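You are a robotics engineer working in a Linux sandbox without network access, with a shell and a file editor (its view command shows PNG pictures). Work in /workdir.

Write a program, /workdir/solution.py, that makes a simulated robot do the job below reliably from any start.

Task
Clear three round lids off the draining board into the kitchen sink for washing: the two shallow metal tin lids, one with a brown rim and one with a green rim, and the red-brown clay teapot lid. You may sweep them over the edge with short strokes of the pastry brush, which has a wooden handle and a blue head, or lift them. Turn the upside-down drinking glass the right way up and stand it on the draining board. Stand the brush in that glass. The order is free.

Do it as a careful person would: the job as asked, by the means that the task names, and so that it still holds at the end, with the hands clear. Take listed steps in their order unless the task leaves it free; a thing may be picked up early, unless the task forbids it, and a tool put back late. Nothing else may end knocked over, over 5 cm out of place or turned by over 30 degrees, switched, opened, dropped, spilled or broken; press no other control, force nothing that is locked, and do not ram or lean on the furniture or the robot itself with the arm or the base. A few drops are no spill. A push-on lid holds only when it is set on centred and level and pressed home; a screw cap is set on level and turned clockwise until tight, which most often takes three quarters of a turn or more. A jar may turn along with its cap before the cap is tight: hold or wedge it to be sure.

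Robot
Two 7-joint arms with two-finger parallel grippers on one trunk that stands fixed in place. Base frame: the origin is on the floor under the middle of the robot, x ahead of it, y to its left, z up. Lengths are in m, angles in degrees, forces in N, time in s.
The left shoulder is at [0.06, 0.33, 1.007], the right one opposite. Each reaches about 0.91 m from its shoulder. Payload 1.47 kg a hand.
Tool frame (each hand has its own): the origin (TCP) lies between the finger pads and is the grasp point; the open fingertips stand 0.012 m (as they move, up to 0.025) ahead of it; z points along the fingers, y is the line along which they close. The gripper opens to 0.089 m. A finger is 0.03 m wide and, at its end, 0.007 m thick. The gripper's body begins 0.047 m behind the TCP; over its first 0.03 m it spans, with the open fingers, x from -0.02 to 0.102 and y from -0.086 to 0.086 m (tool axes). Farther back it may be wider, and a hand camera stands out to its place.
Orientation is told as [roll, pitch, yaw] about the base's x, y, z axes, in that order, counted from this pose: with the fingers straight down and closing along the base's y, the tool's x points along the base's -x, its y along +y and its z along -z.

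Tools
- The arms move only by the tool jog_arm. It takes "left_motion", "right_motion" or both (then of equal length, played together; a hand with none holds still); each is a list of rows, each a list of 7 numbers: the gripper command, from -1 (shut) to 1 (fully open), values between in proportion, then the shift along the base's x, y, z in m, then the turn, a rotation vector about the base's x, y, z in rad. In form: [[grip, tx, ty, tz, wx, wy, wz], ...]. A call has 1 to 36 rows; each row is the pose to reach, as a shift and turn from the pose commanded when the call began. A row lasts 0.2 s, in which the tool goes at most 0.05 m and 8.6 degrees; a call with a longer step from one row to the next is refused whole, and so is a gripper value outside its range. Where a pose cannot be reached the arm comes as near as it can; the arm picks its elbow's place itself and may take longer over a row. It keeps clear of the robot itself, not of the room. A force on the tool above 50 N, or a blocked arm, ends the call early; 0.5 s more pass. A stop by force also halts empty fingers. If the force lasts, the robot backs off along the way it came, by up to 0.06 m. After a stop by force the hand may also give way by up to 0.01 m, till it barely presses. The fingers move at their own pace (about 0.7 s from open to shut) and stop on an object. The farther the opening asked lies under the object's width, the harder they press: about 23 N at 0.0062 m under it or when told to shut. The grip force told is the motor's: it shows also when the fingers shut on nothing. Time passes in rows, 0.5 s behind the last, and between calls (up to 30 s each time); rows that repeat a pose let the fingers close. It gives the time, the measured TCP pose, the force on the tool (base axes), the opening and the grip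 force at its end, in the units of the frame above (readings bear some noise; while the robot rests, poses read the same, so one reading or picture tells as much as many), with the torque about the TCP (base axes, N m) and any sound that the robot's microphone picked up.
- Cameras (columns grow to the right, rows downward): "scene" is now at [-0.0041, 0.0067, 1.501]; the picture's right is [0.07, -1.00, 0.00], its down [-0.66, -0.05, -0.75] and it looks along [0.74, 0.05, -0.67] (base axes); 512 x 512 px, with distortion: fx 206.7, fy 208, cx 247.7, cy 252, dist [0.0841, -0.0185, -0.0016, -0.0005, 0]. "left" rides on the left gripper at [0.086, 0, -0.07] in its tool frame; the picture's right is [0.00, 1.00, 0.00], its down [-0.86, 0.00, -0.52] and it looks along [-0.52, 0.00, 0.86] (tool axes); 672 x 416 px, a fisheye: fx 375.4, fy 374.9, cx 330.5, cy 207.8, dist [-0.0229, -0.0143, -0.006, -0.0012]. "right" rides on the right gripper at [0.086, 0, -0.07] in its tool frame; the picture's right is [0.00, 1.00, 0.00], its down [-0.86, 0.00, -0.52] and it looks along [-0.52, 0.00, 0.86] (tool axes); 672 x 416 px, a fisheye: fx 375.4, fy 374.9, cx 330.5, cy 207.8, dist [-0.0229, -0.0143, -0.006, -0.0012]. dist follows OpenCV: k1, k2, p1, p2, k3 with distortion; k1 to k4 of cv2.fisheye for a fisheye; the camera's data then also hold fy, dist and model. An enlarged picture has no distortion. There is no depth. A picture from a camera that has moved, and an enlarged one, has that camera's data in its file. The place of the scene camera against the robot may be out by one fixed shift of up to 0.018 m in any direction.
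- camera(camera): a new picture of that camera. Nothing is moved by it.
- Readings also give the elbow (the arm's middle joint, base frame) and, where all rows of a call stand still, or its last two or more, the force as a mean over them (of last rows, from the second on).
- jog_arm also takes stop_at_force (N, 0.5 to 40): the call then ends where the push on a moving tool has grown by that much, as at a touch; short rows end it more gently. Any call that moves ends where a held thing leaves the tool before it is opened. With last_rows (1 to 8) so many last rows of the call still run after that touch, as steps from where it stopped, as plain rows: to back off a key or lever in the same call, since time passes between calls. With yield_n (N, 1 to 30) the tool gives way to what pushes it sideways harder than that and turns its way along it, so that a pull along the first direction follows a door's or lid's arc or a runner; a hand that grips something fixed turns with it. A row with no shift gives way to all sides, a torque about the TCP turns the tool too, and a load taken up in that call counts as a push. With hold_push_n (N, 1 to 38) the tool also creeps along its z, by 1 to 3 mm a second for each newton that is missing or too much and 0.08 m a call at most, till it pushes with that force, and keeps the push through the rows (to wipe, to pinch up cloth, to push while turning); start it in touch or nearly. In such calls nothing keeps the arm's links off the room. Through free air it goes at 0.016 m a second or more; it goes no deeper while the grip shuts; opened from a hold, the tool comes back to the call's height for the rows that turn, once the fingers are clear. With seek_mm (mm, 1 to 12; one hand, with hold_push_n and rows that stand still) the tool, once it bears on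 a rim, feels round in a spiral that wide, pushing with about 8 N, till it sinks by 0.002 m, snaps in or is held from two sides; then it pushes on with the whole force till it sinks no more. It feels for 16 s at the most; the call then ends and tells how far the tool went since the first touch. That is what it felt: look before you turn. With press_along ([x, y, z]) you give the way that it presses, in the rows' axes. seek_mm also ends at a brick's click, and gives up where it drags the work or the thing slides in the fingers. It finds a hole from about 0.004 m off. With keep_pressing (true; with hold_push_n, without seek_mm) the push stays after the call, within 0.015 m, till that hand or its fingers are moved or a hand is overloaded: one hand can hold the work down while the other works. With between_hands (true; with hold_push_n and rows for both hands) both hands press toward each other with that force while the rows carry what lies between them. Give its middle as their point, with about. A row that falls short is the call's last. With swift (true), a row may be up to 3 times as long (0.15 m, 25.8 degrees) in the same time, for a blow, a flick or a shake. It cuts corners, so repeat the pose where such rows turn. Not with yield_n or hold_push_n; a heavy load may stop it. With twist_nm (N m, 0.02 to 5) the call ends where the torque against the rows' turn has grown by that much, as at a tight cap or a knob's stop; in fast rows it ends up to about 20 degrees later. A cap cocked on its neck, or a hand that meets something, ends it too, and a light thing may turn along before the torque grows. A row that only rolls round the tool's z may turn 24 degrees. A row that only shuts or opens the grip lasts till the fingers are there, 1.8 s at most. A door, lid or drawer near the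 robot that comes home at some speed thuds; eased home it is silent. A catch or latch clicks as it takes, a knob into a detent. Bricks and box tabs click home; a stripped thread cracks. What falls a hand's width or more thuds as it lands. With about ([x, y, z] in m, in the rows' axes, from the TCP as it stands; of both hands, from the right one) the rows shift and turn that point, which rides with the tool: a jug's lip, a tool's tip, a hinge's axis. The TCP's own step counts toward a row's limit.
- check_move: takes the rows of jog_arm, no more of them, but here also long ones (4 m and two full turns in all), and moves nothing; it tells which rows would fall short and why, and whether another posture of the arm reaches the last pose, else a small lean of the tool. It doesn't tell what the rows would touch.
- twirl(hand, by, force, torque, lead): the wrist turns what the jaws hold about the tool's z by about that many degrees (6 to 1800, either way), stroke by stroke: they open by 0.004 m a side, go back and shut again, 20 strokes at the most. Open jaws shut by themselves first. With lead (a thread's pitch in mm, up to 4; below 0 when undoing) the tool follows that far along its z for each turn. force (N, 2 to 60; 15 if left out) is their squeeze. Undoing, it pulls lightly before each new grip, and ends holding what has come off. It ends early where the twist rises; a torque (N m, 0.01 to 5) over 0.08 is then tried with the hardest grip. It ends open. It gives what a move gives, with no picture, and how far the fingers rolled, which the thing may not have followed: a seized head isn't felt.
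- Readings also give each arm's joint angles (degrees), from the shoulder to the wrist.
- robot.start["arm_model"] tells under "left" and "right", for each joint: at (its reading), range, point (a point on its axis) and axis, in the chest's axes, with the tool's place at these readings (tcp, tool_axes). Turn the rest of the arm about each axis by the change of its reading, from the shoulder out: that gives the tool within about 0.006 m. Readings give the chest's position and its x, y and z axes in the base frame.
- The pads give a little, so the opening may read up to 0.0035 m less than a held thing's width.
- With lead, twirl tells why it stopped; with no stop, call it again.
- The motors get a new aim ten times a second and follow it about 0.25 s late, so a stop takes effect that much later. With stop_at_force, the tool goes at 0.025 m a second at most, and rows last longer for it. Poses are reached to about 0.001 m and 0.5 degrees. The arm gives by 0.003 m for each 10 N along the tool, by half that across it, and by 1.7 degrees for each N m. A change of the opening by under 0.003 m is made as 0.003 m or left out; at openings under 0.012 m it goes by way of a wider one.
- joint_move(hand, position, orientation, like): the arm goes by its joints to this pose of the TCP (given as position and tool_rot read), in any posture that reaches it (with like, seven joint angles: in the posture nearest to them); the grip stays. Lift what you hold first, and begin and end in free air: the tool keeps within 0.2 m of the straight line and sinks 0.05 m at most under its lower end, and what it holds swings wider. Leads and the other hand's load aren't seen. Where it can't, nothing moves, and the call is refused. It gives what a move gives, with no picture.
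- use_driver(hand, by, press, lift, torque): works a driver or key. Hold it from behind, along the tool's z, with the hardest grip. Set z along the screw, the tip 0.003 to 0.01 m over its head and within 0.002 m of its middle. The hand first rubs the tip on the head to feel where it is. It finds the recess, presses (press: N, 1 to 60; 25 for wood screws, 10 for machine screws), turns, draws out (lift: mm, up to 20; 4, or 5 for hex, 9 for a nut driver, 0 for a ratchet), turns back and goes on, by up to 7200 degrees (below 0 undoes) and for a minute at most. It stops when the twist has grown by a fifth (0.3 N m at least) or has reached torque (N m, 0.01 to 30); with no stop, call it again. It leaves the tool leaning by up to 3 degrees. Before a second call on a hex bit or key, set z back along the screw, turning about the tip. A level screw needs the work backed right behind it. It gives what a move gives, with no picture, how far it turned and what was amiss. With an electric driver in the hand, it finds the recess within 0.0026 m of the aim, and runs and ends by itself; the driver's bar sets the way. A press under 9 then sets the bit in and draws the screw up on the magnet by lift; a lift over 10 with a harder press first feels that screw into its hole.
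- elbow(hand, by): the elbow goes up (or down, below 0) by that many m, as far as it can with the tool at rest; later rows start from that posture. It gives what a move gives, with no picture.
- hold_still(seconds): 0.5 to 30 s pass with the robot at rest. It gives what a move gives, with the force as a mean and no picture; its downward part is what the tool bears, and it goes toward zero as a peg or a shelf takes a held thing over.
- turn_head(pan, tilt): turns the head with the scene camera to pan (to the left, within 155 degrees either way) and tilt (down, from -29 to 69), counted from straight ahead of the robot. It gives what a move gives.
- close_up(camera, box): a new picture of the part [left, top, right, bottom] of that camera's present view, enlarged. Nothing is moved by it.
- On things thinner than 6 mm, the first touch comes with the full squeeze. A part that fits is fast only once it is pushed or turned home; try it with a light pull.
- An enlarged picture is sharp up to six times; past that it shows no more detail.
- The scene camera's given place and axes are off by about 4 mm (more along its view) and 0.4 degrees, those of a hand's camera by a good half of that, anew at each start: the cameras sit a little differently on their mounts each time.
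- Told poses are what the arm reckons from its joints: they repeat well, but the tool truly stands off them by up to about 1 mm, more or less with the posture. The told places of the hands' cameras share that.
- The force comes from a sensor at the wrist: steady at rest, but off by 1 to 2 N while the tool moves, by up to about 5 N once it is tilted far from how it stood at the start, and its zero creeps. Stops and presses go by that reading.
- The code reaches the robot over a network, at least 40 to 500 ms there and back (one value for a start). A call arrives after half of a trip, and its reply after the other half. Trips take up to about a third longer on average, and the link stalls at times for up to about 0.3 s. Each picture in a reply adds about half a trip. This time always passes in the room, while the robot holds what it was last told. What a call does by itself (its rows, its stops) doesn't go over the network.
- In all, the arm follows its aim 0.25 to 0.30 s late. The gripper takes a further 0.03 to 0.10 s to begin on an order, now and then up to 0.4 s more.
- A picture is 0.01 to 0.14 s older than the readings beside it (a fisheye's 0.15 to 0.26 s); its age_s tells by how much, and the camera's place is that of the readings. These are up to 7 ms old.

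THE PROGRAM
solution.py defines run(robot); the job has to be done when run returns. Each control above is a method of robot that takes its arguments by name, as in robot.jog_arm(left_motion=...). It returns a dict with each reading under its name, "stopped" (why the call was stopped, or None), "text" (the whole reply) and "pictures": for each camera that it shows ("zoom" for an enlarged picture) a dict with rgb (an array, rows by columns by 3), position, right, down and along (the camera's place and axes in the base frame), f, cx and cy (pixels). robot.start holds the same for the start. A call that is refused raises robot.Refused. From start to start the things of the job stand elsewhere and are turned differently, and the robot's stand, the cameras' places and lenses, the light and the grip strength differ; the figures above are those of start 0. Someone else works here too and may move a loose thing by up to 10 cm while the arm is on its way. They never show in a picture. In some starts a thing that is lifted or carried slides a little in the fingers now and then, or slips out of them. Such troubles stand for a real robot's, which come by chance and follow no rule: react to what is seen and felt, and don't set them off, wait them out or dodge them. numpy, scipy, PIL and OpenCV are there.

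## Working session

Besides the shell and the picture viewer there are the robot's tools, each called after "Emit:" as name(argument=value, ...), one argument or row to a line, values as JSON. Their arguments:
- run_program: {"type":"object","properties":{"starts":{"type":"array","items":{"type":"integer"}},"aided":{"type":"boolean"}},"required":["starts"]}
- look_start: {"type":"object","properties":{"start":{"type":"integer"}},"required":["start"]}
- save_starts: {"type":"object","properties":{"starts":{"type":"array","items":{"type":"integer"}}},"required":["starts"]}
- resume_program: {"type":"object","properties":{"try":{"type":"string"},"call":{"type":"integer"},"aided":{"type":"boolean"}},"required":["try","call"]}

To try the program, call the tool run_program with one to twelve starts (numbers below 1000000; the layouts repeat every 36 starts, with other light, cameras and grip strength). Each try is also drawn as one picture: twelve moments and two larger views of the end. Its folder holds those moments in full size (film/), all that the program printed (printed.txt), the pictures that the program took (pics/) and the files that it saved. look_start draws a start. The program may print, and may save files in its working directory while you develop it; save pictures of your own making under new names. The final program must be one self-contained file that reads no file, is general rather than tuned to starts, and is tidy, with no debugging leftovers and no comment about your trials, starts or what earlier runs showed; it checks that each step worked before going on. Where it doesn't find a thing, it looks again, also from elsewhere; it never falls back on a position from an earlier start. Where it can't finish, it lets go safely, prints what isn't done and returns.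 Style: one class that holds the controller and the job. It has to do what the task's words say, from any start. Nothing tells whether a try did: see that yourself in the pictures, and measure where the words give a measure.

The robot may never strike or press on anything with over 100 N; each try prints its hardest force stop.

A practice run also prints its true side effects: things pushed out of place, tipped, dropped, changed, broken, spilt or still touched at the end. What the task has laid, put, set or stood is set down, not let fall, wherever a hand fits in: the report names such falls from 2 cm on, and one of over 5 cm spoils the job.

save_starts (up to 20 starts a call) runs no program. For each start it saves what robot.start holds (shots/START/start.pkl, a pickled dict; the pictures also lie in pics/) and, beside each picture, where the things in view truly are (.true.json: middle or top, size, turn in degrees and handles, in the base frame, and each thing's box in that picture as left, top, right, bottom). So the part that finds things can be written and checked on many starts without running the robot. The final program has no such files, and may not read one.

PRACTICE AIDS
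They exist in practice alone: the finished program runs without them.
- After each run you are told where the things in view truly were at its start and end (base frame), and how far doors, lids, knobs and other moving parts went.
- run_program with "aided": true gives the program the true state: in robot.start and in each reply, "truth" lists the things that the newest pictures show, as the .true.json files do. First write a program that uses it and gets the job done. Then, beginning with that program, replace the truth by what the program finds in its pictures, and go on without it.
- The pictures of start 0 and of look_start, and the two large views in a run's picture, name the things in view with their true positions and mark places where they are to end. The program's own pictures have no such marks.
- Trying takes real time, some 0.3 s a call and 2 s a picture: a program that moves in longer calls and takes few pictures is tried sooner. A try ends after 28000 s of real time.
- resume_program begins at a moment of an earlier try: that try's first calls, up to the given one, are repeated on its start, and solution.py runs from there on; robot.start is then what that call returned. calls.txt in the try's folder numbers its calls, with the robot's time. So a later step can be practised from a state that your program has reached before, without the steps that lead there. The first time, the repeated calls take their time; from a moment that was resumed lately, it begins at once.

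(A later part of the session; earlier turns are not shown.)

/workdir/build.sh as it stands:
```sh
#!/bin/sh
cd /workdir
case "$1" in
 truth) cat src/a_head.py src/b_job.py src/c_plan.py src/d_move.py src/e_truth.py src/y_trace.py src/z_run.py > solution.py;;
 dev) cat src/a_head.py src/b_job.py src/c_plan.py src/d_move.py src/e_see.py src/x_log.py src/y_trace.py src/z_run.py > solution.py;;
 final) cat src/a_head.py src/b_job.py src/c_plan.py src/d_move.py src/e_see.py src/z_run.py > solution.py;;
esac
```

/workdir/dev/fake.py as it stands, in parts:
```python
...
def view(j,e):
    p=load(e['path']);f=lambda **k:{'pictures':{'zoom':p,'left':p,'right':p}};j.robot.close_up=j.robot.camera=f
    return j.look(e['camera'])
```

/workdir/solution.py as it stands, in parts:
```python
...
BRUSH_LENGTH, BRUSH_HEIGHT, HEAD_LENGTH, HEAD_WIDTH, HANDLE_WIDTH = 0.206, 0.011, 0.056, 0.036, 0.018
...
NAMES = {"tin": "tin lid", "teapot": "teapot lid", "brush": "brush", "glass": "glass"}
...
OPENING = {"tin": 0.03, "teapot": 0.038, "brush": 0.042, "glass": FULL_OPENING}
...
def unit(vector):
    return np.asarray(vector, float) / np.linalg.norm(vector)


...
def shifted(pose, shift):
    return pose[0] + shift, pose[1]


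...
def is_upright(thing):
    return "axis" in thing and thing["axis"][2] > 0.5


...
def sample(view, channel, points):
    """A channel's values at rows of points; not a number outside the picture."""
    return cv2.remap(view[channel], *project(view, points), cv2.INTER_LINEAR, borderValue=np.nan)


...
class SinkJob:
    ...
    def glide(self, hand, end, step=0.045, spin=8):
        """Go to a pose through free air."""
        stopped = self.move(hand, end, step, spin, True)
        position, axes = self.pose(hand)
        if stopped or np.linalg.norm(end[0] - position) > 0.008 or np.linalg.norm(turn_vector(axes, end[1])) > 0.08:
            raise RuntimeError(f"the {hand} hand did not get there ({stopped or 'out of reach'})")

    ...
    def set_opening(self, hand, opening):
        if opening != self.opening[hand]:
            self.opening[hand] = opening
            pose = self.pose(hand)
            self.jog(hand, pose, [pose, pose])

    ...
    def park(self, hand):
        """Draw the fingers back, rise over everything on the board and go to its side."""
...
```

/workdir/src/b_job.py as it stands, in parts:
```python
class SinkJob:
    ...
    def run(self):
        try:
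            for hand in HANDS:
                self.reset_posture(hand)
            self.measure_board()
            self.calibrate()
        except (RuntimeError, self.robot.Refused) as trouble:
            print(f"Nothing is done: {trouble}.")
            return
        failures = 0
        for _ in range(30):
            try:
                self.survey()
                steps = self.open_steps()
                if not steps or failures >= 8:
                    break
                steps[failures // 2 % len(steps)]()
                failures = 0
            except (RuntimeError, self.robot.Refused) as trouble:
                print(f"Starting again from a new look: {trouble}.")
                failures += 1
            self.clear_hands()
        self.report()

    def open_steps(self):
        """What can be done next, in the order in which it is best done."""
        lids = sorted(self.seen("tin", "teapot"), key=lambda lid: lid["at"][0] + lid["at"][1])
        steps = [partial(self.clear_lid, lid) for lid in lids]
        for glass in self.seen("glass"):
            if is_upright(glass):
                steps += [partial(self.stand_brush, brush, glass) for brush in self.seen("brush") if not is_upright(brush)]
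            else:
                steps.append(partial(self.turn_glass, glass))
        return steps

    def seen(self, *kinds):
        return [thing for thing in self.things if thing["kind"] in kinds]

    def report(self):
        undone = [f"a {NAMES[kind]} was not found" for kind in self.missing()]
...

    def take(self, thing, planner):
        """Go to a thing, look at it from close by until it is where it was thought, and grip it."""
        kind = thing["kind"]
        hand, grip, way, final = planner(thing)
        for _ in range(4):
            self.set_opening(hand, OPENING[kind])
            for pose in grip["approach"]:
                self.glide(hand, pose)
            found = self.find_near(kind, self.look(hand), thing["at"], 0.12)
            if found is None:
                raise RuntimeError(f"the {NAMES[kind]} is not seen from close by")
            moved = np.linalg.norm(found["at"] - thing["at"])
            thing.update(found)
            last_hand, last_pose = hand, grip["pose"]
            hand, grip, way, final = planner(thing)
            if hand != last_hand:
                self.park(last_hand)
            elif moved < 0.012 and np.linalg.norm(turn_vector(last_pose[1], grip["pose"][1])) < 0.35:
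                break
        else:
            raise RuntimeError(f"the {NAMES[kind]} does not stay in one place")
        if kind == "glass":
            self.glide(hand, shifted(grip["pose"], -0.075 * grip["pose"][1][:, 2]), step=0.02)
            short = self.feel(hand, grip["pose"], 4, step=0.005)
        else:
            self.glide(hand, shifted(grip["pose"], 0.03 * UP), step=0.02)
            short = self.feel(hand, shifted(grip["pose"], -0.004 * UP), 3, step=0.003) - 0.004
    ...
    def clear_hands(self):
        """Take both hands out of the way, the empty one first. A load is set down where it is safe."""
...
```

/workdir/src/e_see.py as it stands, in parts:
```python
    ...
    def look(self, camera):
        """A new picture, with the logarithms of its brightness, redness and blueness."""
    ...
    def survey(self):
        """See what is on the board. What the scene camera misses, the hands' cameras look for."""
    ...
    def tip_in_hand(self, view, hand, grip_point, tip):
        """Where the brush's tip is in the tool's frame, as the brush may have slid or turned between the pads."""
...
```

```bash
cd /workdir && cat src/e_see.py
```

```text
    # ---------------------------------------------------------------- looking

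    def look(self, camera):
        """A new picture, with the logarithms of its brightness, redness and blueness."""
        if camera == "scene":
            view = self.robot.close_up(camera="scene", box=self.scene_box)["pictures"]["zoom"]
            view["position"] = view["position"] + self.scene_error
        else:
            view = self.robot.camera(camera=camera)["pictures"][camera]
        logs = np.log(cv2.GaussianBlur(view["rgb"].astype(np.float32), (0, 0), 0.7) + 8)
        red, green, blue = np.moveaxis(logs, -1, 0)
        return dict(view, position=np.array(view["position"]), close=camera != "scene",
                    light=logs.mean(-1), red=red - green, blue=blue - red)

    def look_from_above(self, hand, target):
        """Take a hand's camera over a point for one picture. Give None if it can't get there."""
        for lean, distance in ((40, 0.33), (55, 0.33), (70, 0.36)):
            axes = pointing(self.bearing(hand, target), lean)
            pose = target - axes @ (CAMERA_PLACE + distance * CAMERA_AXIS), axes
            grip = {"pose": pose, "view": pose}
            if self.reach(hand, grip, {"kind": "glass", "at": target}) is not None:
                self.set_opening(hand, FULL_OPENING)
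                for pose in grip["approach"]:
                    self.glide(hand, pose)
                view = self.look(hand)
                self.park(hand)
                return view
        return None

    def measure_board(self):
        """Find the draining board's corner, turning the head if need be."""
        for pan in (8, -5, 20):
            self.robot.turn_head(pan=pan, tilt=42)
            whole = self.robot.camera(camera="scene")["pictures"]["scene"]
            corner = np.array([0.52, -0.05, COUNTER_HEIGHT])
            for margin in (0.15, 0.03):
                span = itertools.product((-margin, BOARD_DEPTH), (-margin - 0.04, BOARD_WIDTH + margin), (0, 0.16))
                pixels = np.array(project(whole, corner + np.array(list(span))))
                middle, half = (pixels.max(1) + pixels.min(1)) / 2, np.ptp(pixels, axis=1).max() / 2
                self.scene_box = np.clip([*(middle - half), *(middle + half)], 0, len(whole["rgb"])).round().astype(int).tolist()
                score, place = self.search(self.look("scene"), self.match_board, corner, (margin, margin), step=margin / 50)[0]
                corner = place[:3]
            if score > 0.3:
                self.corner = corner + RIB_HEIGHT * UP
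                return
        raise RuntimeError("the draining board is not seen")

    def calibrate(self):
        """Find how far the scene camera is off, from things that a hand's camera sees as well."""
        scene = self.look("scene")
        self.things = self.find_all(scene)
        rays, differences = [], []
        for hand, target in (("left", (0.14, 0.17, 0)), ("right", (0.14, 0.12, 0))):
            view = self.look_from_above(hand, self.corner + target)
            for thing in self.seen("tin", "teapot") if view else []:
                found = self.find_near(thing["kind"], view, thing["at"], 0.04)
                if found:
                    rays.append((thing["at"] - scene["position"]) / (scene["position"][2] - thing["at"][2]))
                    differences += list((found["at"] - thing["at"])[:2])
            if len(rays) >= 3:
                break
        rows = [row for x, y, _ in rays for row in ((1, 0, x), (0, 1, y))]
        self.scene_error = np.linalg.lstsq(np.array(rows + [(0, 0, 0.25)]), np.array(differences + [0]), rcond=None)[0]
        ray = (self.corner - scene["position"]) / (scene["position"][2] - self.corner[2])
        self.corner = self.corner + self.scene_error + self.scene_error[2] * ray

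    def survey(self):
        """See what is on the board. What the scene camera misses, the hands' cameras look for."""
        self.things = self.find_all(self.look("scene"))
        if {"tin", "teapot"} & set(self.missing()):
            floor = self.corner + (SINK_LEDGE + SINK_LENGTH / 2, -SINK_WIDTH / 2, -SINK_DEPTH)
            view = self.look_from_above("right", floor - 0.02 * AHEAD)
            if view:
                self.in_sink = [lid for kind in ("tin", "teapot")
                                for lid in self.find(kind, view, floor, (SINK_LENGTH / 2 - 0.03, SINK_WIDTH / 2 - 0.03))]
        for hand, target in (("left", (0.26, 0.28, 0)), ("left", (0.1, 0.28, 0)), ("right", (0.18, 0.08, 0))):
            view = self.missing() and self.look_from_above(hand, self.corner + target)
            for thing in self.find_all(view) if view else []:
                if thing["kind"] in self.missing() and self.gap(thing["at"], self.seen(thing["kind"])) > 0:
                    self.things.append(thing)

    def missing(self):
        kinds = [thing["kind"] for thing in self.things + self.in_sink]
        return [kind for kind, count in COUNTS.items() for _ in range(count - kinds.count(kind))]

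    def find_all(self, view):
        """The things on the board. Lids are blanked out before the glass is sought, as their walls are dark too."""
        middle, half = self.corner + (0.24, BOARD_WIDTH / 2, 0), np.array([0.215, BOARD_WIDTH / 2 + 0.01])
        things = [lid for kind in ("teapot", "tin") for lid in self.find(kind, view, middle, half)]
        for lid in things:
            rim = np.vstack([lid["at"] + arc(TIN_RADIUS + 0.003, height) for height in (0, TIN_HEIGHT)])
            cv2.fillConvexPoly(view["light"], cv2.convexHull(np.int32(project(view, rim)).T), np.nan)
        things += self.find("glass", view, middle, half - (0, 0.02))
        for glass in things[-1:]:
            if is_upright(glass) and self.holds_brush(view, glass):
                return things + [{"kind": "brush", "at": glass["at"], "axis": UP}]
        return things + self.find("brush", view, middle, half + 0.06)

    def find_near(self, kind, view, point, radius):
        """The thing of this kind that is nearest to a point, or None."""
        things = self.find(kind, view, point, (radius, radius))
        things = [thing for thing in things if np.linalg.norm(thing["at"] - point) < radius]
        return min(things, key=lambda thing: np.linalg.norm(thing["at"] - point), default=None)

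    def find(self, kind, view, middle, half):
        """The things of one kind that rest on a level rectangle, given by its middle and half its sides."""
        def fits(model, count=1, **grid):
            found = self.search(view, getattr(self, f"match_{model}"), middle, half, count=count, **grid)
            return [(score, place) for score, place in found if score > LEAST_MATCH[model][view["close"]]]

        if kind == "brush":
            heads = self.search(view, self.match_head, middle, np.add(half, 0.08), count=2, step=0.006)
            score, place = max((self.search(view, self.match_brush, head, (0.05, 0.05), range(0, 360, 4))[0] for _, head in heads),
                               key=lambda fit: fit[0])
            axis = heading(place[3])
            return [{"kind": kind, "at": place[:3] - COLLAR * axis, "axis": axis, "score": score}] * int(score > LEAST_MATCH[kind][view["close"]])
        if kind == "glass" and view["close"]:
            return [{"kind": kind, "at": place[:3], "axis": -UP, "narrow": place[3], "score": score}
                    for score, place in fits("base", angles=range(0, 36, 9), step=0.002)]
        if kind == "glass":
            return ([{"kind": kind, "at": place[:3], "axis": UP, "score": score} for score, place in fits("upright")]
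                    or [{"kind": kind, "at": place[:3], "axis": -UP, "narrow": 0, "score": score} for score, place in fits("inverted")])
        return [{"kind": kind, "at": place[:3], "score": score} for score, place in fits(kind, COUNTS[kind])]

    def holds_brush(self, view, glass):
        """Whether the blue head shows in the glass and the handle stands out of it."""
        return self.match_standing(view, glass) > 0.45

    def tip_in_hand(self, view, hand, grip_point, tip):
        """Where the brush's tip is in the tool's frame, as the brush may have slid or turned between the pads."""
        position, axes = self.pose(hand)
        head = tip - HEAD_LENGTH / 2 * unit(tip - grip_point)
        offsets = np.linspace(-0.06, 0.06, 61)
        points = head + np.array(list(itertools.product(offsets, [0], offsets)))
        blue = sample(view, "blue", position + points[None] @ axes.T)[0]
        blue = np.nan_to_num(blue - np.nanmedian(blue))
        if np.count_nonzero(blue > 0.5) < 40:
            raise RuntimeError("the brush's head is not seen under the hand")
        head = points[blue > 0.5].mean(0)
        return head + HEAD_LENGTH / 2 * unit(head - grip_point)

    @staticmethod
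    def search(view, match, middle, half, angles=(0,), count=1, step=0.004):
        """The best (score, place) of a model over a level rectangle. A place is x, y, z and a turn about z."""
        xs, ys = (np.arange(middle[k] - half[k], middle[k] + half[k], step) for k in (0, 1))
        grid = np.array(np.meshgrid(xs, ys, [middle[2]], angles)).reshape(4, -1).T
        scores = np.concatenate([match(view, part) for part in np.array_split(grid, len(grid) // 8000 + 1)])
        spans = np.array([step, step, 0, np.ptp(angles[:2])])
        around = np.unique(spans * np.array(list(itertools.product(range(-2, 3), repeat=4))), axis=0)
        fits = []
        for _ in range(count):
            best = grid[scores.argmax()]
            scores[np.linalg.norm(grid[:, :2] - best[:2], axis=1) < 0.05] = -1
            for share in (0.5, 0.25, 0.12):
                finer = match(view, best + share * around)
                best = best + share * around[finer.argmax()]
            fits.append((finer.max(), best))
        return fits

    # ---------------------------------------------------------------- how things look
    # Each model scores places from -1 to 1 by the contrasts that it expects along its outline.

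    @staticmethod
    def match_board(view, places):
        """The board's free side, its dark front edge and its joint with the sink."""
        def light(x, y, z=0):
            return sample(view, "light", placed(places, np.column_stack(np.broadcast_arrays(x, y, z))))
        xs, ys, joint = np.linspace(0.03, 0.3, 12), np.linspace(0.02, 0.4, 16), np.array([0.01, 0.025, 0.04, 0.055, 0.45, 0.47])
        return (agreement(light(xs, BOARD_WIDTH - 0.01) - light(xs, BOARD_WIDTH + 0.02), 0.6)
                + agreement(np.minimum(light(0.008, ys), light(0, ys, -0.025)) - light(0, ys, -0.012), 0.6)
                + agreement(np.minimum(light(joint, -0.004), light(joint, 0.004)) - light(joint, 0), 0.4)) / 3

    @staticmethod
    def match_tin(view, places):
        """A round wall that is darker than what shows on both sides of it."""
        wall = placed(places, arc(TIN_RADIUS - 0.0013, TIN_HEIGHT / 2))
        outward = (wall - places[:, None, :3]) * (1, 1, 0) / TIN_RADIUS
        rise = np.sign(np.sum(outward * (view["position"] - wall), -1, keepdims=True)) * TIN_HEIGHT / 2 * UP
        outside = sample(view, "light", wall + 0.005 * outward - rise)
        inside = sample(view, "light", wall - 0.005 * outward + np.maximum(rise, TIN_FLOOR - TIN_HEIGHT / 2))
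        return agreement(np.minimum(outside, inside) - sample(view, "light", wall), 0.15)

    @staticmethod
    def match_teapot(view, places):
        """A red disc."""
        def red(radius, height):
            return sample(view, "red", placed(places, arc(radius, height)))
        inside = np.minimum(red(TEAPOT_RADIUS - 0.0025, 0.006), red(0.022, 0.012))
        return agreement(inside - red(TEAPOT_RADIUS + 0.0025, 0.005), 0.3)

    @staticmethod
    def match_head(view, places):
        """A blue spot."""
        def blue(radius):
            return sample(view, "blue", placed(places, arc(radius, BRUSH_HEIGHT / 2, np.arange(0, 360, 45))))
        return agreement(blue(0.007) - blue(0.045), 0.8)

    @staticmethod
    def match_brush(view, places):
        """The yellowish handle, the blue head and the step between them, counted from the collar."""
        def blue(along, aside):
            points = [(x - COLLAR, side * y, 0.007) for x, y in np.broadcast(along, aside) for side in (-1, 1)]
            return sample(view, "blue", placed(places, np.array(points)))
        handle, head = np.linspace(-0.088, 0.035, 10), (0.051, 0.056, 0.07, 0.085, 0.097)
        edge = np.interp(handle, (-0.01, 0.045), (HANDLE_WIDTH / 2, 0.0125))
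        return (agreement(blue(handle, edge + 0.002) - blue(handle, edge - 0.002), 0.25)
                + agreement(blue(head, HEAD_WIDTH / 2 - 0.003) - blue(head, HEAD_WIDTH / 2 + 0.003), 0.5)
                + agreement(blue(0.052, (0.002, 0.007)) - blue(0.04, (0.002, 0.007)), 0.8)) / 3

    @staticmethod
    def match_inverted(view, places):
        """From afar, the near side of the thick base is a dark band."""
        def light(radius, height):
            return sample(view, "light", placed(facing(view, places), arc(radius, height, np.linspace(-60, 60, 21))))
        around = np.minimum(light(GLASS_BASE - 0.006, GLASS_HEIGHT), light(GLASS_BASE - 0.001, GLASS_HEIGHT - 0.016))
        return agreement(around - light(GLASS_BASE - 0.003, GLASS_HEIGHT - 0.005), 0.7)

    @staticmethod
    def match_upright(view, places):
        """From afar, the near wall is dark from the mouth to halfway down."""
        def light(radius, height, width):
            return sample(view, "light", placed(facing(view, places), arc(radius, height, np.linspace(-width, width, 21))))
        return (agreement(light(0.031, GLASS_HEIGHT, 60) - light(0.037, GLASS_HEIGHT - 0.004, 60), 0.4)
                + agreement(light(0.032, 0.033, 40) - light(0.035, 0.061, 40), 0.7)) / 2

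    @staticmethod
    def match_base(view, places):
        """From close by, the upturned base is a ten-sided outline with a dark band on its near side."""
        angles = np.arange(4.5, 360, 9)
        corners = np.cos(np.radians(180 / GLASS_FACETS)) / np.cos(np.radians(angles % (360 / GLASS_FACETS) - 180 / GLASS_FACETS))

        def outline(wider, lower=0):
            return placed(places, arc((GLASS_BASE + wider) * corners, GLASS_HEIGHT - lower, angles))
        outside, edge, inside, band, below = (sample(view, "light", outline(*offset)) for offset in (
            (0.002,), (0,), (-0.002,), (0.0005, 0.0045), (0.001, 0.015)))
        toward = view["position"] - outline(0)
        near = np.sum((outline(0) - places[:, None, :3])[..., :2] * toward[..., :2], -1) > 0.1 * GLASS_BASE * toward[..., 2]
        shading = np.where(near, (np.minimum(inside, below) - band) / 2, np.maximum(outside, edge) - inside)
        return (agreement(np.maximum(abs(outside - edge), abs(inside - edge)), 0.2) + agreement(shading, 0.4)) / 2

    @staticmethod
    def match_standing(view, glass):
        """The best score of a brush that stands head down in this glass, however it leans."""
        aside = unit(np.cross(glass["at"] - view["position"], UP))
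        best = 0
        for lean, bearing, offset in itertools.product(range(0, 31, 3), range(0, 360, 10), (0, 0.012, 0.024)):
            axis = np.cos(np.radians(lean)) * UP + np.sin(np.radians(lean)) * heading(bearing)
            line = glass["at"] + GLASS_FLOOR * UP - offset * heading(bearing) + np.linspace(0, 0.19, 20)[:, None] * axis
            blue = sample(view, "blue", line + np.array([0, -0.02, 0.02])[:, None, None] * aside)
            head = agreement(blue[:1, 2:6] - blue[:1, -4:], 0.6)
            handle = agreement(np.minimum(blue[1:2, 11:], blue[2:, 11:]) - blue[:1, 11:], 0.25)
            best = max(best, min(head[0], handle[0]))
        return best
```

```bash
cd /workdir && cat src/x_log.py src/y_trace.py src/z_run.py; ls runs keep dev
```

```text
def _log_pictures():
    import json, inspect
    LOG = []
    look = SinkJob.look
    def logged(self, camera):
        robot = self.robot; got = {}
        class Spy:
            def close_up(_, **k): got["r"] = robot.close_up(**k); return got["r"]
            def camera(_, **k): got["r"] = robot.camera(**k); return got["r"]
        self.robot = Spy()
        try: view = look(self, camera)
        finally: self.robot = robot
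        LOG.append({"camera": camera, "tag": inspect.stack()[1].function, "truth": got["r"].get("truth", []), "error": self.scene_error.tolist(),
                    "corner": None if self.corner is None else self.corner.tolist(), "found": [],
                    "readings": {k: v for k, v in self.readings.items() if k.startswith(("left_", "right_", "time"))}})
        json.dump(LOG, open("log.json", "w"))
        return view
    SinkJob.look = logged
    find = SinkJob.find
    def found(self, kind, view, middle, half):
        r = find(self, kind, view, middle, half)
        LOG[-1]["found"] += [{k: np.asarray(v).tolist() for k, v in t.items()} for t in r]
        json.dump(LOG, open("log.json", "w"))
        log("   see", len(LOG) - 1, LOG[-1]["camera"], kind, [(t["at"].round(3).tolist(), t.get("axis", np.zeros(1)).round(2).tolist(), round(float(t["score"]), 2)) for t in r])
        return r
    SinkJob.find = found
    for name in ("tip_in_hand", "calibrate"):
        def mk(f, name=name):
            def g(self, *a):
                r = f(self, *a); log("  ", name, r, a[-1:] , self.scene_error, self.corner); return r
            return g
        setattr(SinkJob, name, mk(getattr(SinkJob, name)))
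_log_pictures()


def _wrap():
    import time, builtins
    np.set_printoptions(precision=4, suppress=True, linewidth=170)
    out = open("trace.txt", "a")
    def log(*a):
        builtins.print(*a, file=out); out.flush()
    def both(*a):
        builtins.print(*a); log(*a)
    globals()["log"] = log; globals()["print"] = both
    jog = SinkJob.jog
    def traced(self, hand, start, poses, **o):
        r = jog(self, hand, start, poses, **o); s = self.readings
        extra = [x for x in s["text"].split("\n") if x.split(":")[0] not in s and not x.startswith("stopped")]
        log(f"  {s['time_s']:6.1f} {hand[0]} n{len(poses)} {s[hand+'_position']} {s[hand+'_tool_rot']} F{s[hand+'_wrist_force']} T{s[hand+'_ft_torque']} w{s[hand+'_gripper_width']} q{[round(v) for v in s[hand+'_joint angles']]}", (r or "")[:150].replace("the force on the tool changed by as much as was asked; the commanded pose now lies on the row's line, as far", "TOUCH"), extra or "", s.get("sound") or "")
        names = {"glass": "glass", "brush": "brush", "teapot": "teapot lid", "tin": "tin lid"}
        if self.held[hand]:
            p, a = self.pose(hand)
            for t in s.get("truth", []):
                if names[self.held[hand]] in t["name"] and np.linalg.norm(t["centre"] - p) < 0.12:
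                    log("        held", t["name"], "in tool", (a.T @ (t["centre"] - p)).round(3), "tilt", t.get("tilt"), "grip", s[hand + "_grip_force"])
        return r
    SinkJob.jog = traced
    for name in ("plan_lid", "plan_glass", "plan_brush"):
        def mk(f, name=name):
            def g(self, thing, *a, **k):
                t = time.time(); r = f(self, thing, *a, **k)
                log(name, thing["kind"], thing["at"], r[0], "lean", r[1].get("lean"), "final", r[3], "napp", len(r[1]["approach"]), "nway", len(r[2]), "%.1fs" % (time.time() - t)); return r
            return g
        setattr(SinkJob, name, mk(getattr(SinkJob, name)))
_wrap()
def run(robot):
    SinkJob(robot).run()
dev:
aided_v1.py
base.py
base2.py
cam.py
data.py
eval1.py
eval2.py
eval3.py
eval4.py
evb.py
evtin.py
fake.py
fastkin.py
hand_over.py
hand_over2.py
keep.sh
kin.py
mont.py
offglass.py
offplan.py
ovl.py
search.py
see1.py
show.py

keep:
015_start41
015_start42
015_start43
015_start45
015_start47

runs:
003_start0
004_start0
005_start2
006_start2
007_start0
007_start3
007_start5
008_start1
008_start10
008_start11
008_start12
008_start13
008_start14
008_start2
008_start4
008_start6
008_start7
008_start8
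008_start9
009_start15
009_start16
009_start17
009_start18
009_start19
009_start20
010_start21
010_start22
010_start23
011_start57
011_start58
011_start59
012_start36
012_start37
012_start38
012_start39
012_start40
012_start41
012_start42
012_start43
012_start44
012_start45
012_start46
012_start47
013_start43
014_start43
015_start41
015_start42
015_start43
015_start45
015_start47
```

```bash
cd /workdir && grep -v "^  *[0-9.]* [lr] n" runs/015_start41/trace.txt | grep -v "held" | cut -c1-200 | head -90
```

```text
   see 2 scene teapot [([0.76, 0.05, 0.852], [0.0], 0.67)]
   see 2 scene tin [([0.588, 0.041, 0.852], [0.0], 0.97), ([0.624, 0.216, 0.852], [0.0], 0.86)]
   see 2 scene glass [([0.835, 0.252, 0.852], [-0.0, -0.0, -1.0], 0.71)]
   see 2 scene brush [([0.612, 0.326, 0.852], [0.99, 0.11, 0.0], 0.79)]
   see 3 left teapot [([0.758, 0.061, 0.852], [0.0], 0.86)]
   see 3 left tin [([0.589, 0.049, 0.852], [0.0], 0.63)]
   see 3 left tin [([0.623, 0.224, 0.852], [0.0], 0.66)]
   calibrate None () [ 0.004   0.0096 -0.0047] [ 0.5146 -0.0004  0.852 ]
   see 4 scene teapot [([0.758, 0.059, 0.852], [0.0], 0.68)]
   see 4 scene tin [([0.588, 0.051, 0.852], [0.0], 0.98), ([0.624, 0.224, 0.852], [0.0], 0.87)]
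   see 4 scene glass [([0.833, 0.257, 0.852], [-0.0, -0.0, -1.0], 0.72)]
   see 4 scene brush [([0.61, 0.333, 0.852], [0.99, 0.11, 0.0], 0.8)]
plan_lid tin [0.5882 0.0506 0.852 ] right lean 0 final True napp 1 nway 3 0.1s
   see 5 right tin [([0.59, 0.052, 0.852], [0.0], 0.83)]
plan_lid tin [0.5902 0.0516 0.852 ] right lean 0 final True napp 1 nway 3 0.1s
   see 6 right tin [([0.719, -0.389, 0.683], [0.0], 0.59)]
   see 7 scene teapot [([0.758, 0.059, 0.852], [0.0], 0.68)]
   see 7 scene tin [([0.624, 0.224, 0.852], [0.0], 0.87)]
   see 7 scene glass [([0.833, 0.26, 0.852], [-0.0, -0.0, -1.0], 0.71)]
   see 7 scene brush [([0.611, 0.333, 0.852], [0.99, 0.11, 0.0], 0.8)]
plan_lid teapot [0.7582 0.0591 0.852 ] left lean 20 final False napp 1 nway 3 0.0s
   see 8 left teapot [([0.76, 0.059, 0.852], [0.0], 0.85)]
plan_lid teapot [0.7596 0.0591 0.852 ] left lean 20 final False napp 1 nway 3 0.0s
   see 9 scene teapot [([0.759, 0.055, 0.852], [0.0], 0.67)]
   see 9 scene tin [([0.623, 0.224, 0.852], [0.0], 0.87)]
   see 9 scene glass [([0.833, 0.257, 0.852], [-0.0, -0.0, -1.0], 0.71)]
   see 9 scene brush [([0.611, 0.333, 0.852], [0.99, 0.11, 0.0], 0.8)]
plan_lid teapot [0.7591 0.0551 0.852 ] left lean 20 final False napp 1 nway 3 0.0s
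   see 10 left teapot []
Starting again from a new look: the teapot lid is not seen from close by.
   see 11 scene teapot [([0.707, 0.117, 0.852], [0.0], 0.62)]
   see 11 scene tin [([0.623, 0.224, 0.852], [0.0], 0.87)]
   see 11 scene glass [([0.833, 0.26, 0.852], [-0.0, -0.0, -1.0], 0.71)]
   see 11 scene brush [([0.611, 0.333, 0.852], [0.99, 0.11, 0.0], 0.8)]
plan_lid tin [0.6232 0.2236 0.852 ] right lean 20 final True napp 1 nway 3 0.3s
   see 12 right tin [([0.621, 0.225, 0.852], [0.0], 0.82)]
plan_lid tin [0.6212 0.2246 0.852 ] right lean 20 final True napp 1 nway 3 0.1s
   see 13 right tin [([0.623, 0.225, 0.852], [0.0], 0.67)]
plan_lid tin [0.6227 0.2246 0.852 ] left lean 0 final False napp 1 nway 3 0.1s
   see 14 left tin [([0.624, 0.222, 0.852], [0.0], 0.75)]
plan_lid tin [0.6237 0.2221 0.852 ] right lean 20 final True napp 1 nway 3 0.1s
   see 15 right tin [([0.621, 0.224, 0.852], [0.0], 0.7)]
plan_lid tin [0.6212 0.2241 0.852 ] right lean 20 final True napp 1 nway 3 0.1s
Starting again from a new look: the tin lid does not stay in one place.
   see 16 scene teapot [([0.707, 0.117, 0.852], [0.0], 0.61)]
   see 16 scene tin [([0.624, 0.224, 0.852], [0.0], 0.86)]
   see 16 scene glass [([0.833, 0.257, 0.852], [-0.0, -0.0, -1.0], 0.72)]
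   see 16 scene brush [([0.611, 0.333, 0.852], [0.99, 0.11, 0.0], 0.8)]
plan_lid tin [0.6236 0.224  0.852 ] left lean 0 final False napp 1 nway 3 0.1s
   see 17 left tin [([0.624, 0.223, 0.852], [0.0], 0.8)]
plan_lid tin [0.6242 0.2225 0.852 ] right lean 20 final True napp 1 nway 3 0.3s
   see 18 right tin [([0.621, 0.225, 0.852], [0.0], 0.8)]
plan_lid tin [0.6212 0.225  0.852 ] right lean 20 final True napp 1 nway 3 0.1s
   see 19 right tin [([0.623, 0.225, 0.852], [0.0], 0.63)]
plan_lid tin [0.6232 0.2245 0.852 ] left lean 0 final False napp 1 nway 3 0.1s
   see 20 left tin [([0.624, 0.222, 0.852], [0.0], 0.78)]
plan_lid tin [0.6241 0.222  0.852 ] right lean 20 final True napp 1 nway 3 0.3s
Starting again from a new look: the tin lid does not stay in one place.
   see 21 scene teapot [([0.707, 0.117, 0.852], [0.0], 0.61)]
   see 21 scene tin [([0.623, 0.224, 0.852], [0.0], 0.87)]
   see 21 scene glass [([0.833, 0.257, 0.852], [-0.0, -0.0, -1.0], 0.72)]
   see 21 scene brush [([0.611, 0.333, 0.852], [0.99, 0.11, 0.0], 0.8)]
plan_glass glass [0.8326 0.2571 0.852 ] left lean None final True napp 1 nway 3 0.0s
   see 22 left glass [([0.827, 0.256, 0.852], [-0.0, -0.0, -1.0], 0.81)]
plan_glass glass [0.8274 0.2556 0.852 ] left lean None final True napp 1 nway 3 0.0s
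   see 23 scene teapot []
   see 23 scene tin [([0.623, 0.224, 0.852], [0.0], 0.86)]
   see 23 scene glass [([0.628, 0.088, 0.852], [0.0, 0.0, 1.0], 0.82)]
   see 24 right tin [([0.723, -0.387, 0.683], [0.0], 0.8)]
   see 24 right teapot []
   see 25 left teapot [([0.707, 0.119, 0.852], [0.0], 0.68)]
   see 25 left tin [([0.624, 0.224, 0.852], [0.0], 0.74)]
   see 25 left glass []
   see 25 left brush [([0.604, 0.331, 0.852], [0.99, 0.11, 0.0], 0.68)]
Starting again from a new look: there is no free way to take the teapot lid.
   see 26 scene teapot []
   see 26 scene tin [([0.623, 0.224, 0.852], [0.0], 0.88)]
   see 26 scene glass [([0.628, 0.087, 0.852], [0.0, 0.0, 1.0], 0.82)]
   see 27 right tin [([0.723, -0.387, 0.683], [0.0], 0.82)]
   see 27 right teapot []
   see 28 left teapot [([0.708, 0.119, 0.852], [0.0], 0.69)]
   see 28 left tin [([0.625, 0.225, 0.852], [0.0], 0.68)]
   see 28 left glass []
   see 28 left brush [([0.607, 0.332, 0.852], [0.99, 0.1, 0.0], 0.69)]
Starting again from a new look: there is no free way to take the teapot lid.
   see 29 scene teapot []
   see 29 scene tin [([0.624, 0.224, 0.852], [0.0], 0.88)]
   see 29 scene glass [([0.628, 0.087, 0.852], [0.0, 0.0, 1.0], 0.81)]
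   see 30 right tin [([0.722, -0.387, 0.683], [0.0], 0.81)]
   see 30 right teapot []
```

```bash
cd /workdir && grep -v "^  *[0-9.]* [lr] n" runs/015_start42/trace.txt | grep -v "held" | cut -c1-200 | tail -50; cat dev/show.py dev/fake.py dev/data.py dev/keep.sh
```

```text
plan_brush brush [0.6611 0.1997 0.852 ] left lean 0 final False napp 1 nway 4 0.2s
   see 26 left brush []
Starting again from a new look: the brush is not seen from close by.
   see 27 scene teapot []
   see 27 scene tin []
   see 27 scene glass [([0.68, 0.032, 0.852], [0.0, 0.0, 1.0], 0.9)]
   see 27 scene brush [([0.661, 0.2, 0.852], [0.19, 0.98, 0.0], 0.61)]
plan_brush brush [0.6608 0.2002 0.852 ] left lean 0 final False napp 1 nway 4 0.2s
   see 28 left brush []
Starting again from a new look: the brush is not seen from close by.
   see 29 scene teapot []
   see 29 scene tin []
   see 29 scene glass [([0.68, 0.033, 0.852], [0.0, 0.0, 1.0], 0.91)]
   see 29 scene brush [([0.661, 0.199, 0.852], [0.18, 0.98, 0.0], 0.62)]
plan_brush brush [0.6606 0.1987 0.852 ] left lean 0 final False napp 1 nway 4 0.2s
   see 30 left brush []
Starting again from a new look: the brush is not seen from close by.
   see 31 scene teapot []
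   see 31 scene tin []
   see 31 scene glass [([0.681, 0.032, 0.852], [0.0, 0.0, 1.0], 0.91)]
   see 31 scene brush [([0.661, 0.202, 0.852], [0.2, 0.98, 0.0], 0.62)]
plan_brush brush [0.6609 0.2018 0.852 ] left lean 0 final False napp 1 nway 4 0.2s
   see 32 left brush []
Starting again from a new look: the brush is not seen from close by.
   see 33 scene teapot []
   see 33 scene tin []
   see 33 scene glass [([0.682, 0.033, 0.852], [0.0, 0.0, 1.0], 0.91)]
   see 33 scene brush [([0.661, 0.202, 0.852], [0.19, 0.98, 0.0], 0.62)]
plan_brush brush [0.6609 0.202  0.852 ] left lean 0 final False napp 1 nway 4 0.2s
   see 34 left brush []
Starting again from a new look: the brush is not seen from close by.
   see 35 scene teapot []
   see 35 scene tin []
   see 35 scene glass [([0.68, 0.032, 0.852], [0.0, 0.0, 1.0], 0.91)]
   see 35 scene brush [([0.661, 0.199, 0.852], [0.19, 0.98, 0.0], 0.61)]
plan_brush brush [0.6606 0.1994 0.852 ] left lean 0 final False napp 1 nway 4 0.2s
   see 36 left brush []
Starting again from a new look: the brush is not seen from close by.
   see 37 scene teapot []
   see 37 scene tin []
   see 37 scene glass [([0.681, 0.032, 0.852], [0.0, 0.0, 1.0], 0.91)]
   see 37 scene brush [([0.661, 0.199, 0.852], [0.19, 0.98, 0.0], 0.61)]
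plan_brush brush [0.6606 0.1995 0.852 ] left lean 0 final False napp 1 nway 4 0.2s
   see 38 left brush []
Starting again from a new look: the brush is not seen from close by.
   see 39 scene teapot []
   see 39 scene tin []
   see 39 scene glass [([0.68, 0.032, 0.852], [0.0, 0.0, 1.0], 0.91)]
   see 39 scene brush [([0.661, 0.198, 0.852], [0.18, 0.98, 0.0], 0.61)]
Not done: the brush is not in the glass.
import sys;sys.path.insert(0,'/workdir/dev')
from data import *;import cv2
def show(keys,out='/workdir/tmp/m.png',cols=3,scale=.8,pat='runs/00[78]_*'):
    E=entries(pat);ims=[]
    for r,i in keys:
        e=[e for e in E if e['run'].endswith('start%s'%r) and e['i']==i][-1];ims.append(cv2.resize(load(e['path'])['rgb'],None,fx=scale,fy=scale,interpolation=cv2.INTER_AREA))
    sheet(ims,cols,out,keys)
if __name__=='__main__': show([(k.split(':')[0],int(k.split(':')[1])) for k in sys.argv[1:]])
import sys,types,pickle;sys.path[:0]=['/workdir/dev','/workdir/tmp']
import subprocess;subprocess.run('cd /workdir && cat src/a_head.py src/b_job.py src/c_plan.py src/d_move.py src/e_see.py src/z_run.py > tmp/clean.py',shell=True)
import clean as S, numpy as np
from data import *
np.set_printoptions(precision=4,suppress=True,linewidth=160)
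START=pickle.load(open('/workdir/shots/0/start.pkl','rb'))
def job(edge=-.05):
    j=S.SinkJob(types.SimpleNamespace(start=START));j.corner=np.array([.517,edge,.852]);return j
def view(j,e):
    p=load(e['path']);f=lambda **k:{'pictures':{'zoom':p,'left':p,'right':p}};j.robot.close_up=j.robot.camera=f
    return j.look(e['camera'])
import json,glob,os,numpy as np
from PIL import Image
KIND={"coffee bean tin lid": "tin", "ground coffee tin lid": "tin", "teapot lid": "teapot", "pastry brush": "brush", "drinking glass": "glass"}
def load(path):
    c=json.load(open(path.replace('.png','.json')));c['rgb']=np.array(Image.open(path).convert('RGB'));return c
def entries(pattern='keep/*'):
    out=[]
    for d in sorted(glob.glob('/workdir/'+pattern)):
        if not os.path.exists(d+'/log.json'): continue
        L=json.load(open(d+'/log.json'));P=[p for p in sorted(glob.glob(d+'/pics/*.png') or glob.glob(d+'/shots/*.png')) if not os.path.basename(p).startswith('000_')]
        if os.path.basename(d)>='010': P=[p for p in P if not p.endswith('_scene.png')]
        if len(L)!=len(P): print('mismatch',d,len(L),len(P));continue
        sink=[t for e in L for t in e['truth'] if t['name']=='kitchen sink']
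        for i,(e,p) in enumerate(zip(L,P)):
            e.update(path=p,run=os.path.basename(d),i=i,edge=sink[0]['centre'][1]+.27 if sink else None);out.append(e)
    return out
def true(e,name):
    return next((t for t in e['truth'] if t['name']==name),None)
def sheet(ims,cols,out,labels=None):
    from PIL import ImageDraw
    W=max(m.shape[1] for m in ims);H=max(m.shape[0] for m in ims)
    o=Image.new('RGB',(W*cols,H*((len(ims)+cols-1)//cols)))
    for i,m in enumerate(ims):
        m=Image.fromarray(np.ascontiguousarray(m).astype(np.uint8)).convert('RGB')
        if labels: ImageDraw.Draw(m).text((2,2),str(labels[i]),fill=(255,255,0))
        o.paste(m,((i%cols)*W,(i//cols)*H))
    o.save(out)
#!/bin/sh
cd /workdir
for d in runs/*; do b=$(basename $d); if [ -f $d/log.json ] && [ -d $d/pics ] && [ ! -d keep/$b ]; then mkdir -p keep/$b; cp $d/log.json keep/$b/; cp -r $d/pics keep/$b/shots; fi; done; du -sh keep
```

```bash
cd /workdir && awk '/see 8 left/,/see 11 scene teapot/' runs/015_start41/trace.txt | cut -c1-220
```

```text
   see 8 left teapot [([0.76, 0.059, 0.852], [0.0], 0.85)]
plan_lid teapot [0.7596 0.0591 0.852 ] left lean 20 final False napp 1 nway 3 0.0s
    71.9 l n3 [0.7514, 0.0619, 0.9217] [-0.1, 20.0, 158.7] F[0.0, -0.1, 0.5] T[0.03, 0.05, 0.0] w0.038 q[12, 44, 15, 68, -14, 49, 7]   
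    75.5 l n12 [0.7524, 0.0614, 0.8921] [0.0, 19.9, 158.7] F[-0.1, 0.0, 1.3] T[0.04, 0.06, 0.0] w0.038 q[12, 46, 15, 70, -14, 45, 7] stopped in row 12 (left hand): TOUCH along as t  
    76.6 l n1 [0.7511, 0.0621, 0.8952] [0.4, 20.2, 159.4] F[0.0, 0.1, 0.3] T[0.01, 0.02, 0.0] w0.038 q[11, 45, 15, 71, -14, 45, 8]   
    78.2 l n2 [0.7512, 0.0621, 0.8955] [0.4, 20.2, 159.3] F[-0.1, -0.3, 0.5] T[0.03, 0.01, 0.0] w0.0176 q[11, 45, 15, 71, -14, 45, 8]   
    80.0 l n3 [0.7526, 0.0623, 0.9419] [-0.1, 19.9, 158.7] F[0.0, -0.1, 0.2] T[0.03, 0.02, -0.02] w0.0 q[12, 44, 15, 66, -13, 52, 6] stopped in row 3 (left hand): the held thing left the tool; the commanded pose is now t
        held teapot lid in tool [-0.017  0.004  0.074] tilt 0 grip 22.4
Starting again from a new look: the left hand did not get there (stopped in row 3 (left hand): the held thing left the tool; the commanded pose is now the measured one).
    81.7 l n2 [0.7526, 0.0623, 0.9418] [-0.1, 19.9, 158.7] F[0.2, 0.0, 0.1] T[0.01, 0.04, -0.01] w0.038 q[12, 44, 15, 66, -13, 52, 6]   
        held teapot lid in tool [-0.016  0.004  0.074] tilt 0 grip 0.1
    83.1 l n2 [0.7526, 0.0624, 0.9911] [-0.1, 19.8, 158.6] F[0.2, 0.0, 0.1] T[0.01, 0.02, -0.01] w0.038 q[12, 43, 15, 59, -12, 60, 5]   
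    84.8 l n3 [0.7057, 0.0808, 1.0529] [-0.1, 20.0, 158.7] F[-0.1, -0.1, 0.3] T[0.03, 0.0, 0.0] w0.038 q[10, 29, 17, 71, -10, 61, 5]   
   see 9 scene teapot [([0.759, 0.055, 0.852], [0.0], 0.67)]
   see 9 scene tin [([0.623, 0.224, 0.852], [0.0], 0.87)]
   see 9 scene glass [([0.833, 0.257, 0.852], [-0.0, -0.0, -1.0], 0.71)]
   see 9 scene brush [([0.611, 0.333, 0.852], [0.99, 0.11, 0.0], 0.8)]
plan_lid teapot [0.7591 0.0551 0.852 ] left lean 20 final False napp 1 nway 3 0.0s
    93.2 l n19 [0.7519, 0.0582, 0.9576] [-0.3, 19.9, 158.5] F[0.1, -0.2, 0.2] T[0.05, 0.02, -0.01] w0.038 q[12, 44, 16, 64, -14, 54, 6]   
   see 10 left teapot []
Starting again from a new look: the teapot lid is not seen from close by.
    95.2 l n2 [0.7518, 0.058, 0.9908] [-0.3, 19.9, 158.5] F[0.1, -0.3, 0.1] T[0.05, 0.03, 0.0] w0.038 q[13, 44, 16, 58, -14, 60, 6]   
    96.8 l n3 [0.7056, 0.0764, 1.0522] [-0.3, 20.0, 158.5] F[0.2, 0.2, -0.2] T[-0.01, 0.03, -0.03] w0.038 q[10, 30, 18, 70, -11, 61, 6]   
   see 11 scene teapot [([0.707, 0.117, 0.852], [0.0], 0.62)]
```

```bash
cd /workdir && python - <<'EOF'
p='src/b_job.py';s=open(p).read()
old=s[s.index('        failures = 0\n        for _ in range(30):'):s.index('    def seen(self')]
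new='''        failures = 0
        for _ in range(50):
            try:
                self.survey()
                steps = self.open_steps(lids_first=failures < 6)
                if not steps or failures >= 12:
                    break
                steps[-1 if failures == 6 else failures // 2 % len(steps)]()
                failures = 0
            except (RuntimeError, self.robot.Refused) as trouble:
                print(f"Starting again from a new look: {trouble}.")
                failures += 1
            self.clear_hands()
        self.report()

    def open_steps(self, lids_first):
        """What can be done next. The lids go first, as the upright glass would stand in their way."""
        lids = sorted(self.seen("tin", "teapot"), key=lambda lid: lid["at"][0] + lid["at"][1])
        steps = [partial(self.clear_lid, lid) for lid in lids]
        if steps and lids_first:
            return steps
        for glass in self.seen("glass"):
            if not is_upright(glass):
                return [partial(self.turn_glass, glass)]
            for brush in self.seen("brush"):
                if not is_upright(brush):
                    return [partial(self.stand_brush, brush, glass)]
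        return steps

'''
new=new.replace("steps[-1 if failures == 6 else failures // 2 % len(steps)]()","steps[failures // 2 % len(steps)]()")
s=s.replace(old,new)
old=s[s.index('    def take(self'):s.index('        if kind == "glass":\n            self.glide(hand, shifted(grip["pose"], -0.075')]
new='''    def take(self, thing, planner):
        """Go to a thing, look at it again until it is where it was thought, and grip it."""
        kind, hand, settled = thing["kind"], None, False
        for _ in range(5):
            last_hand = hand
            hand, grip, way, final = planner(thing)
            if last_hand not in (None, hand):
                self.park(last_hand)
            self.set_opening(hand, OPENING[kind])
            for pose in grip["approach"]:
                self.glide(hand, pose)
            if settled:
                break
            found = self.find_again(hand, thing)
            settled = np.linalg.norm(found["at"] - thing["at"]) < 0.012
            thing.update(found)
        else:
            raise RuntimeError(f"the {NAMES[kind]} does not stay in one place")
'''
s=s.replace(old,new)
open(p,'w').write(s)

p='src/e_see.py';s=open(p).read()
s=s.replace('''    def find_near(self, kind''','''    def find_again(self, hand, thing):
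        """A thing as the hand over it sees it or, failing that, as the scene camera does."""
        found = self.find_near(thing["kind"], self.look(hand), thing["at"], 0.12)
        if found is None:
            self.park(hand)
            found = self.find_near(thing["kind"], self.look("scene"), thing["at"], 0.03)
        if found is None or is_upright(found):
            raise RuntimeError(f"the {NAMES[thing['kind']]} is no longer where it was")
        return found

    def find_near(self, kind''')
old=s[s.index('    def tip_in_hand'):s.index('    @staticmethod\n    def search')]
new='''    def tip_in_hand(self, view, hand, grip_point, tip):
        """The brush's tip in the tool's frame, corrected for a slide between the pads if the head is in plain view."""
        position, axes = self.pose(hand)
        head = tip - HEAD_LENGTH / 2 * unit(tip - grip_point)
        offsets = np.linspace(-0.06, 0.06, 61)
        points = head + np.array(list(itertools.product(offsets, [0], offsets)))
        blue = sample(view, "blue", position + points[None] @ axes.T)[0]
        blue = np.nan_to_num(blue - np.nanmedian(blue))
        if np.count_nonzero(blue > 0.5) < 40 or abs(unit(position - view["position"]) @ axes[:, 1]) < 0.4:
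            return tip
        head = points[blue > 0.5].mean(0)
        return head + HEAD_LENGTH / 2 * unit(head - grip_point)

'''
s=s.replace(old,new)
open(p,'w').write(s)
EOF
./build.sh dev && python -c "import ast;ast.parse(open('solution.py').read())"; cat dev/offglass.py; cat dev/offplan.py
```

```text
from hand_over import *
for edge in (-.1,0):
    j=job(edge);parked(j)
    for n in (0,18):
        glass={'kind':'glass','at':np.array([.83,edge+.255,.852]),'axis':-UP,'narrow':n};j.things=[glass]
        _,grip,way,_=j.plan_glass(glass)
        q=j.trace('left',j.joints('left'),grip['approach']+[grip['pose']]+way,.07,None,glass)
        axes=way[-1][1]@grip['in_glass'][1].T
        mouth=way[-1][0]+axes@(.084*UP-grip['in_glass'][0]),axes@pointing(180,25)
        spot=j.corner+(.135,.13,0)
        j.things=[{'kind':'glass','at':mouth[0]-.084*UP+(0,.015,0),'axis':UP}]
        back=j.trace('left',q,[shifted(way[-1],.12*LEFT+.01*UP)],.089,None,j.things[0])
        print(edge,n,len(way),np.degrees(q).round(),j.trace('left',back,[j.park_pose('left')],.089) is not None,
          j.trace('right',j.joints('right'),[shifted(mouth,-.07*mouth[1][:,2])],.089) is not None,
          j.trace('right',j.joints('right'),[shifted(mouth,-.07*mouth[1][:,2]),mouth,(spot+.119*UP,pointing(j.bearing('right',spot),25))],.089,None,j.things[0]) is not None)
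import sys,json,pickle,time,types;sys.path.insert(0,'/workdir')
import numpy as np
import solution as S
from scipy.spatial.transform import Rotation
KIND={"coffee bean tin lid": "tin", "ground coffee tin lid": "tin", "teapot lid": "teapot", "pastry brush": "brush", "drinking glass": "glass"}
def job(s):
    r=types.SimpleNamespace(start=pickle.load(open(f'/workdir/shots/{s}/start.pkl','rb')));j=S.SinkJob(r)
    T={t['name']:t for c in ('scene','left','right') for t in json.load(open(f'/workdir/shots/{s}/pics/000_{c}.true.json'))['things']}
    j.corner=np.array([0.517,T['kitchen sink']['centre'][1]+.27,.852]);j.build_room()
    for h in S.HANDS:
        p,R=j.park_pose(h);q=j.inverse(h,(p,R),np.radians([-20,-20,0,110,0,80,-20]),steps=40)
        j.readings.update({h+'_position':p,h+'_tool_rot':Rotation.from_matrix(R@S.FINGERS_DOWN).as_euler('xyz',degrees=True),h+'_joint angles':np.degrees(q)})
    for n,k in KIND.items():
        t=T[n];th={'kind':k,'at':np.array([*t['centre'][:2],.852])}
        if k=='brush': th['axis']=S.heading(t['yaw'])
        if k=='glass': th['axis']=-S.UP;th['facet']=t['yaw']
        j.things.append(th)
    return j
def play(j):
    for _ in range(12):
        lids=sorted(j.seen('tin','teapot'),key=lambda l:l['at'][0]+l['at'][1])
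        if not lids:break
        l=lids[0];h,g,w,f=j.plan_lid(l);l['at']=j.load_position(g,l,w[-1])
        if f: j.things=[t for t in j.things if t is not l];j.in_sink.append(l)
    gl=j.seen('glass')[0];j.plan_glass(gl);j.things=[t for t in j.things if t is not gl];gl.update(at=j.glass_spot(),axis=S.UP);j.things.append(gl)
    b=j.seen('brush')[0]
    for _ in range(4):
        h,g,w,f=j.plan_brush(b,gl)
        if f:return
        b['axis']=w[-1][1]@g['pose'][1].T@b['axis'];b['at']=j.load_position(g,b,w[-1])
    print('BRUSH LOOP')
if __name__=='__main__':
    for s in map(int,sys.argv[1:]):
        print('== start',s)
        try: play(job(s))
        except RuntimeError as e: print('FAIL',e)
```

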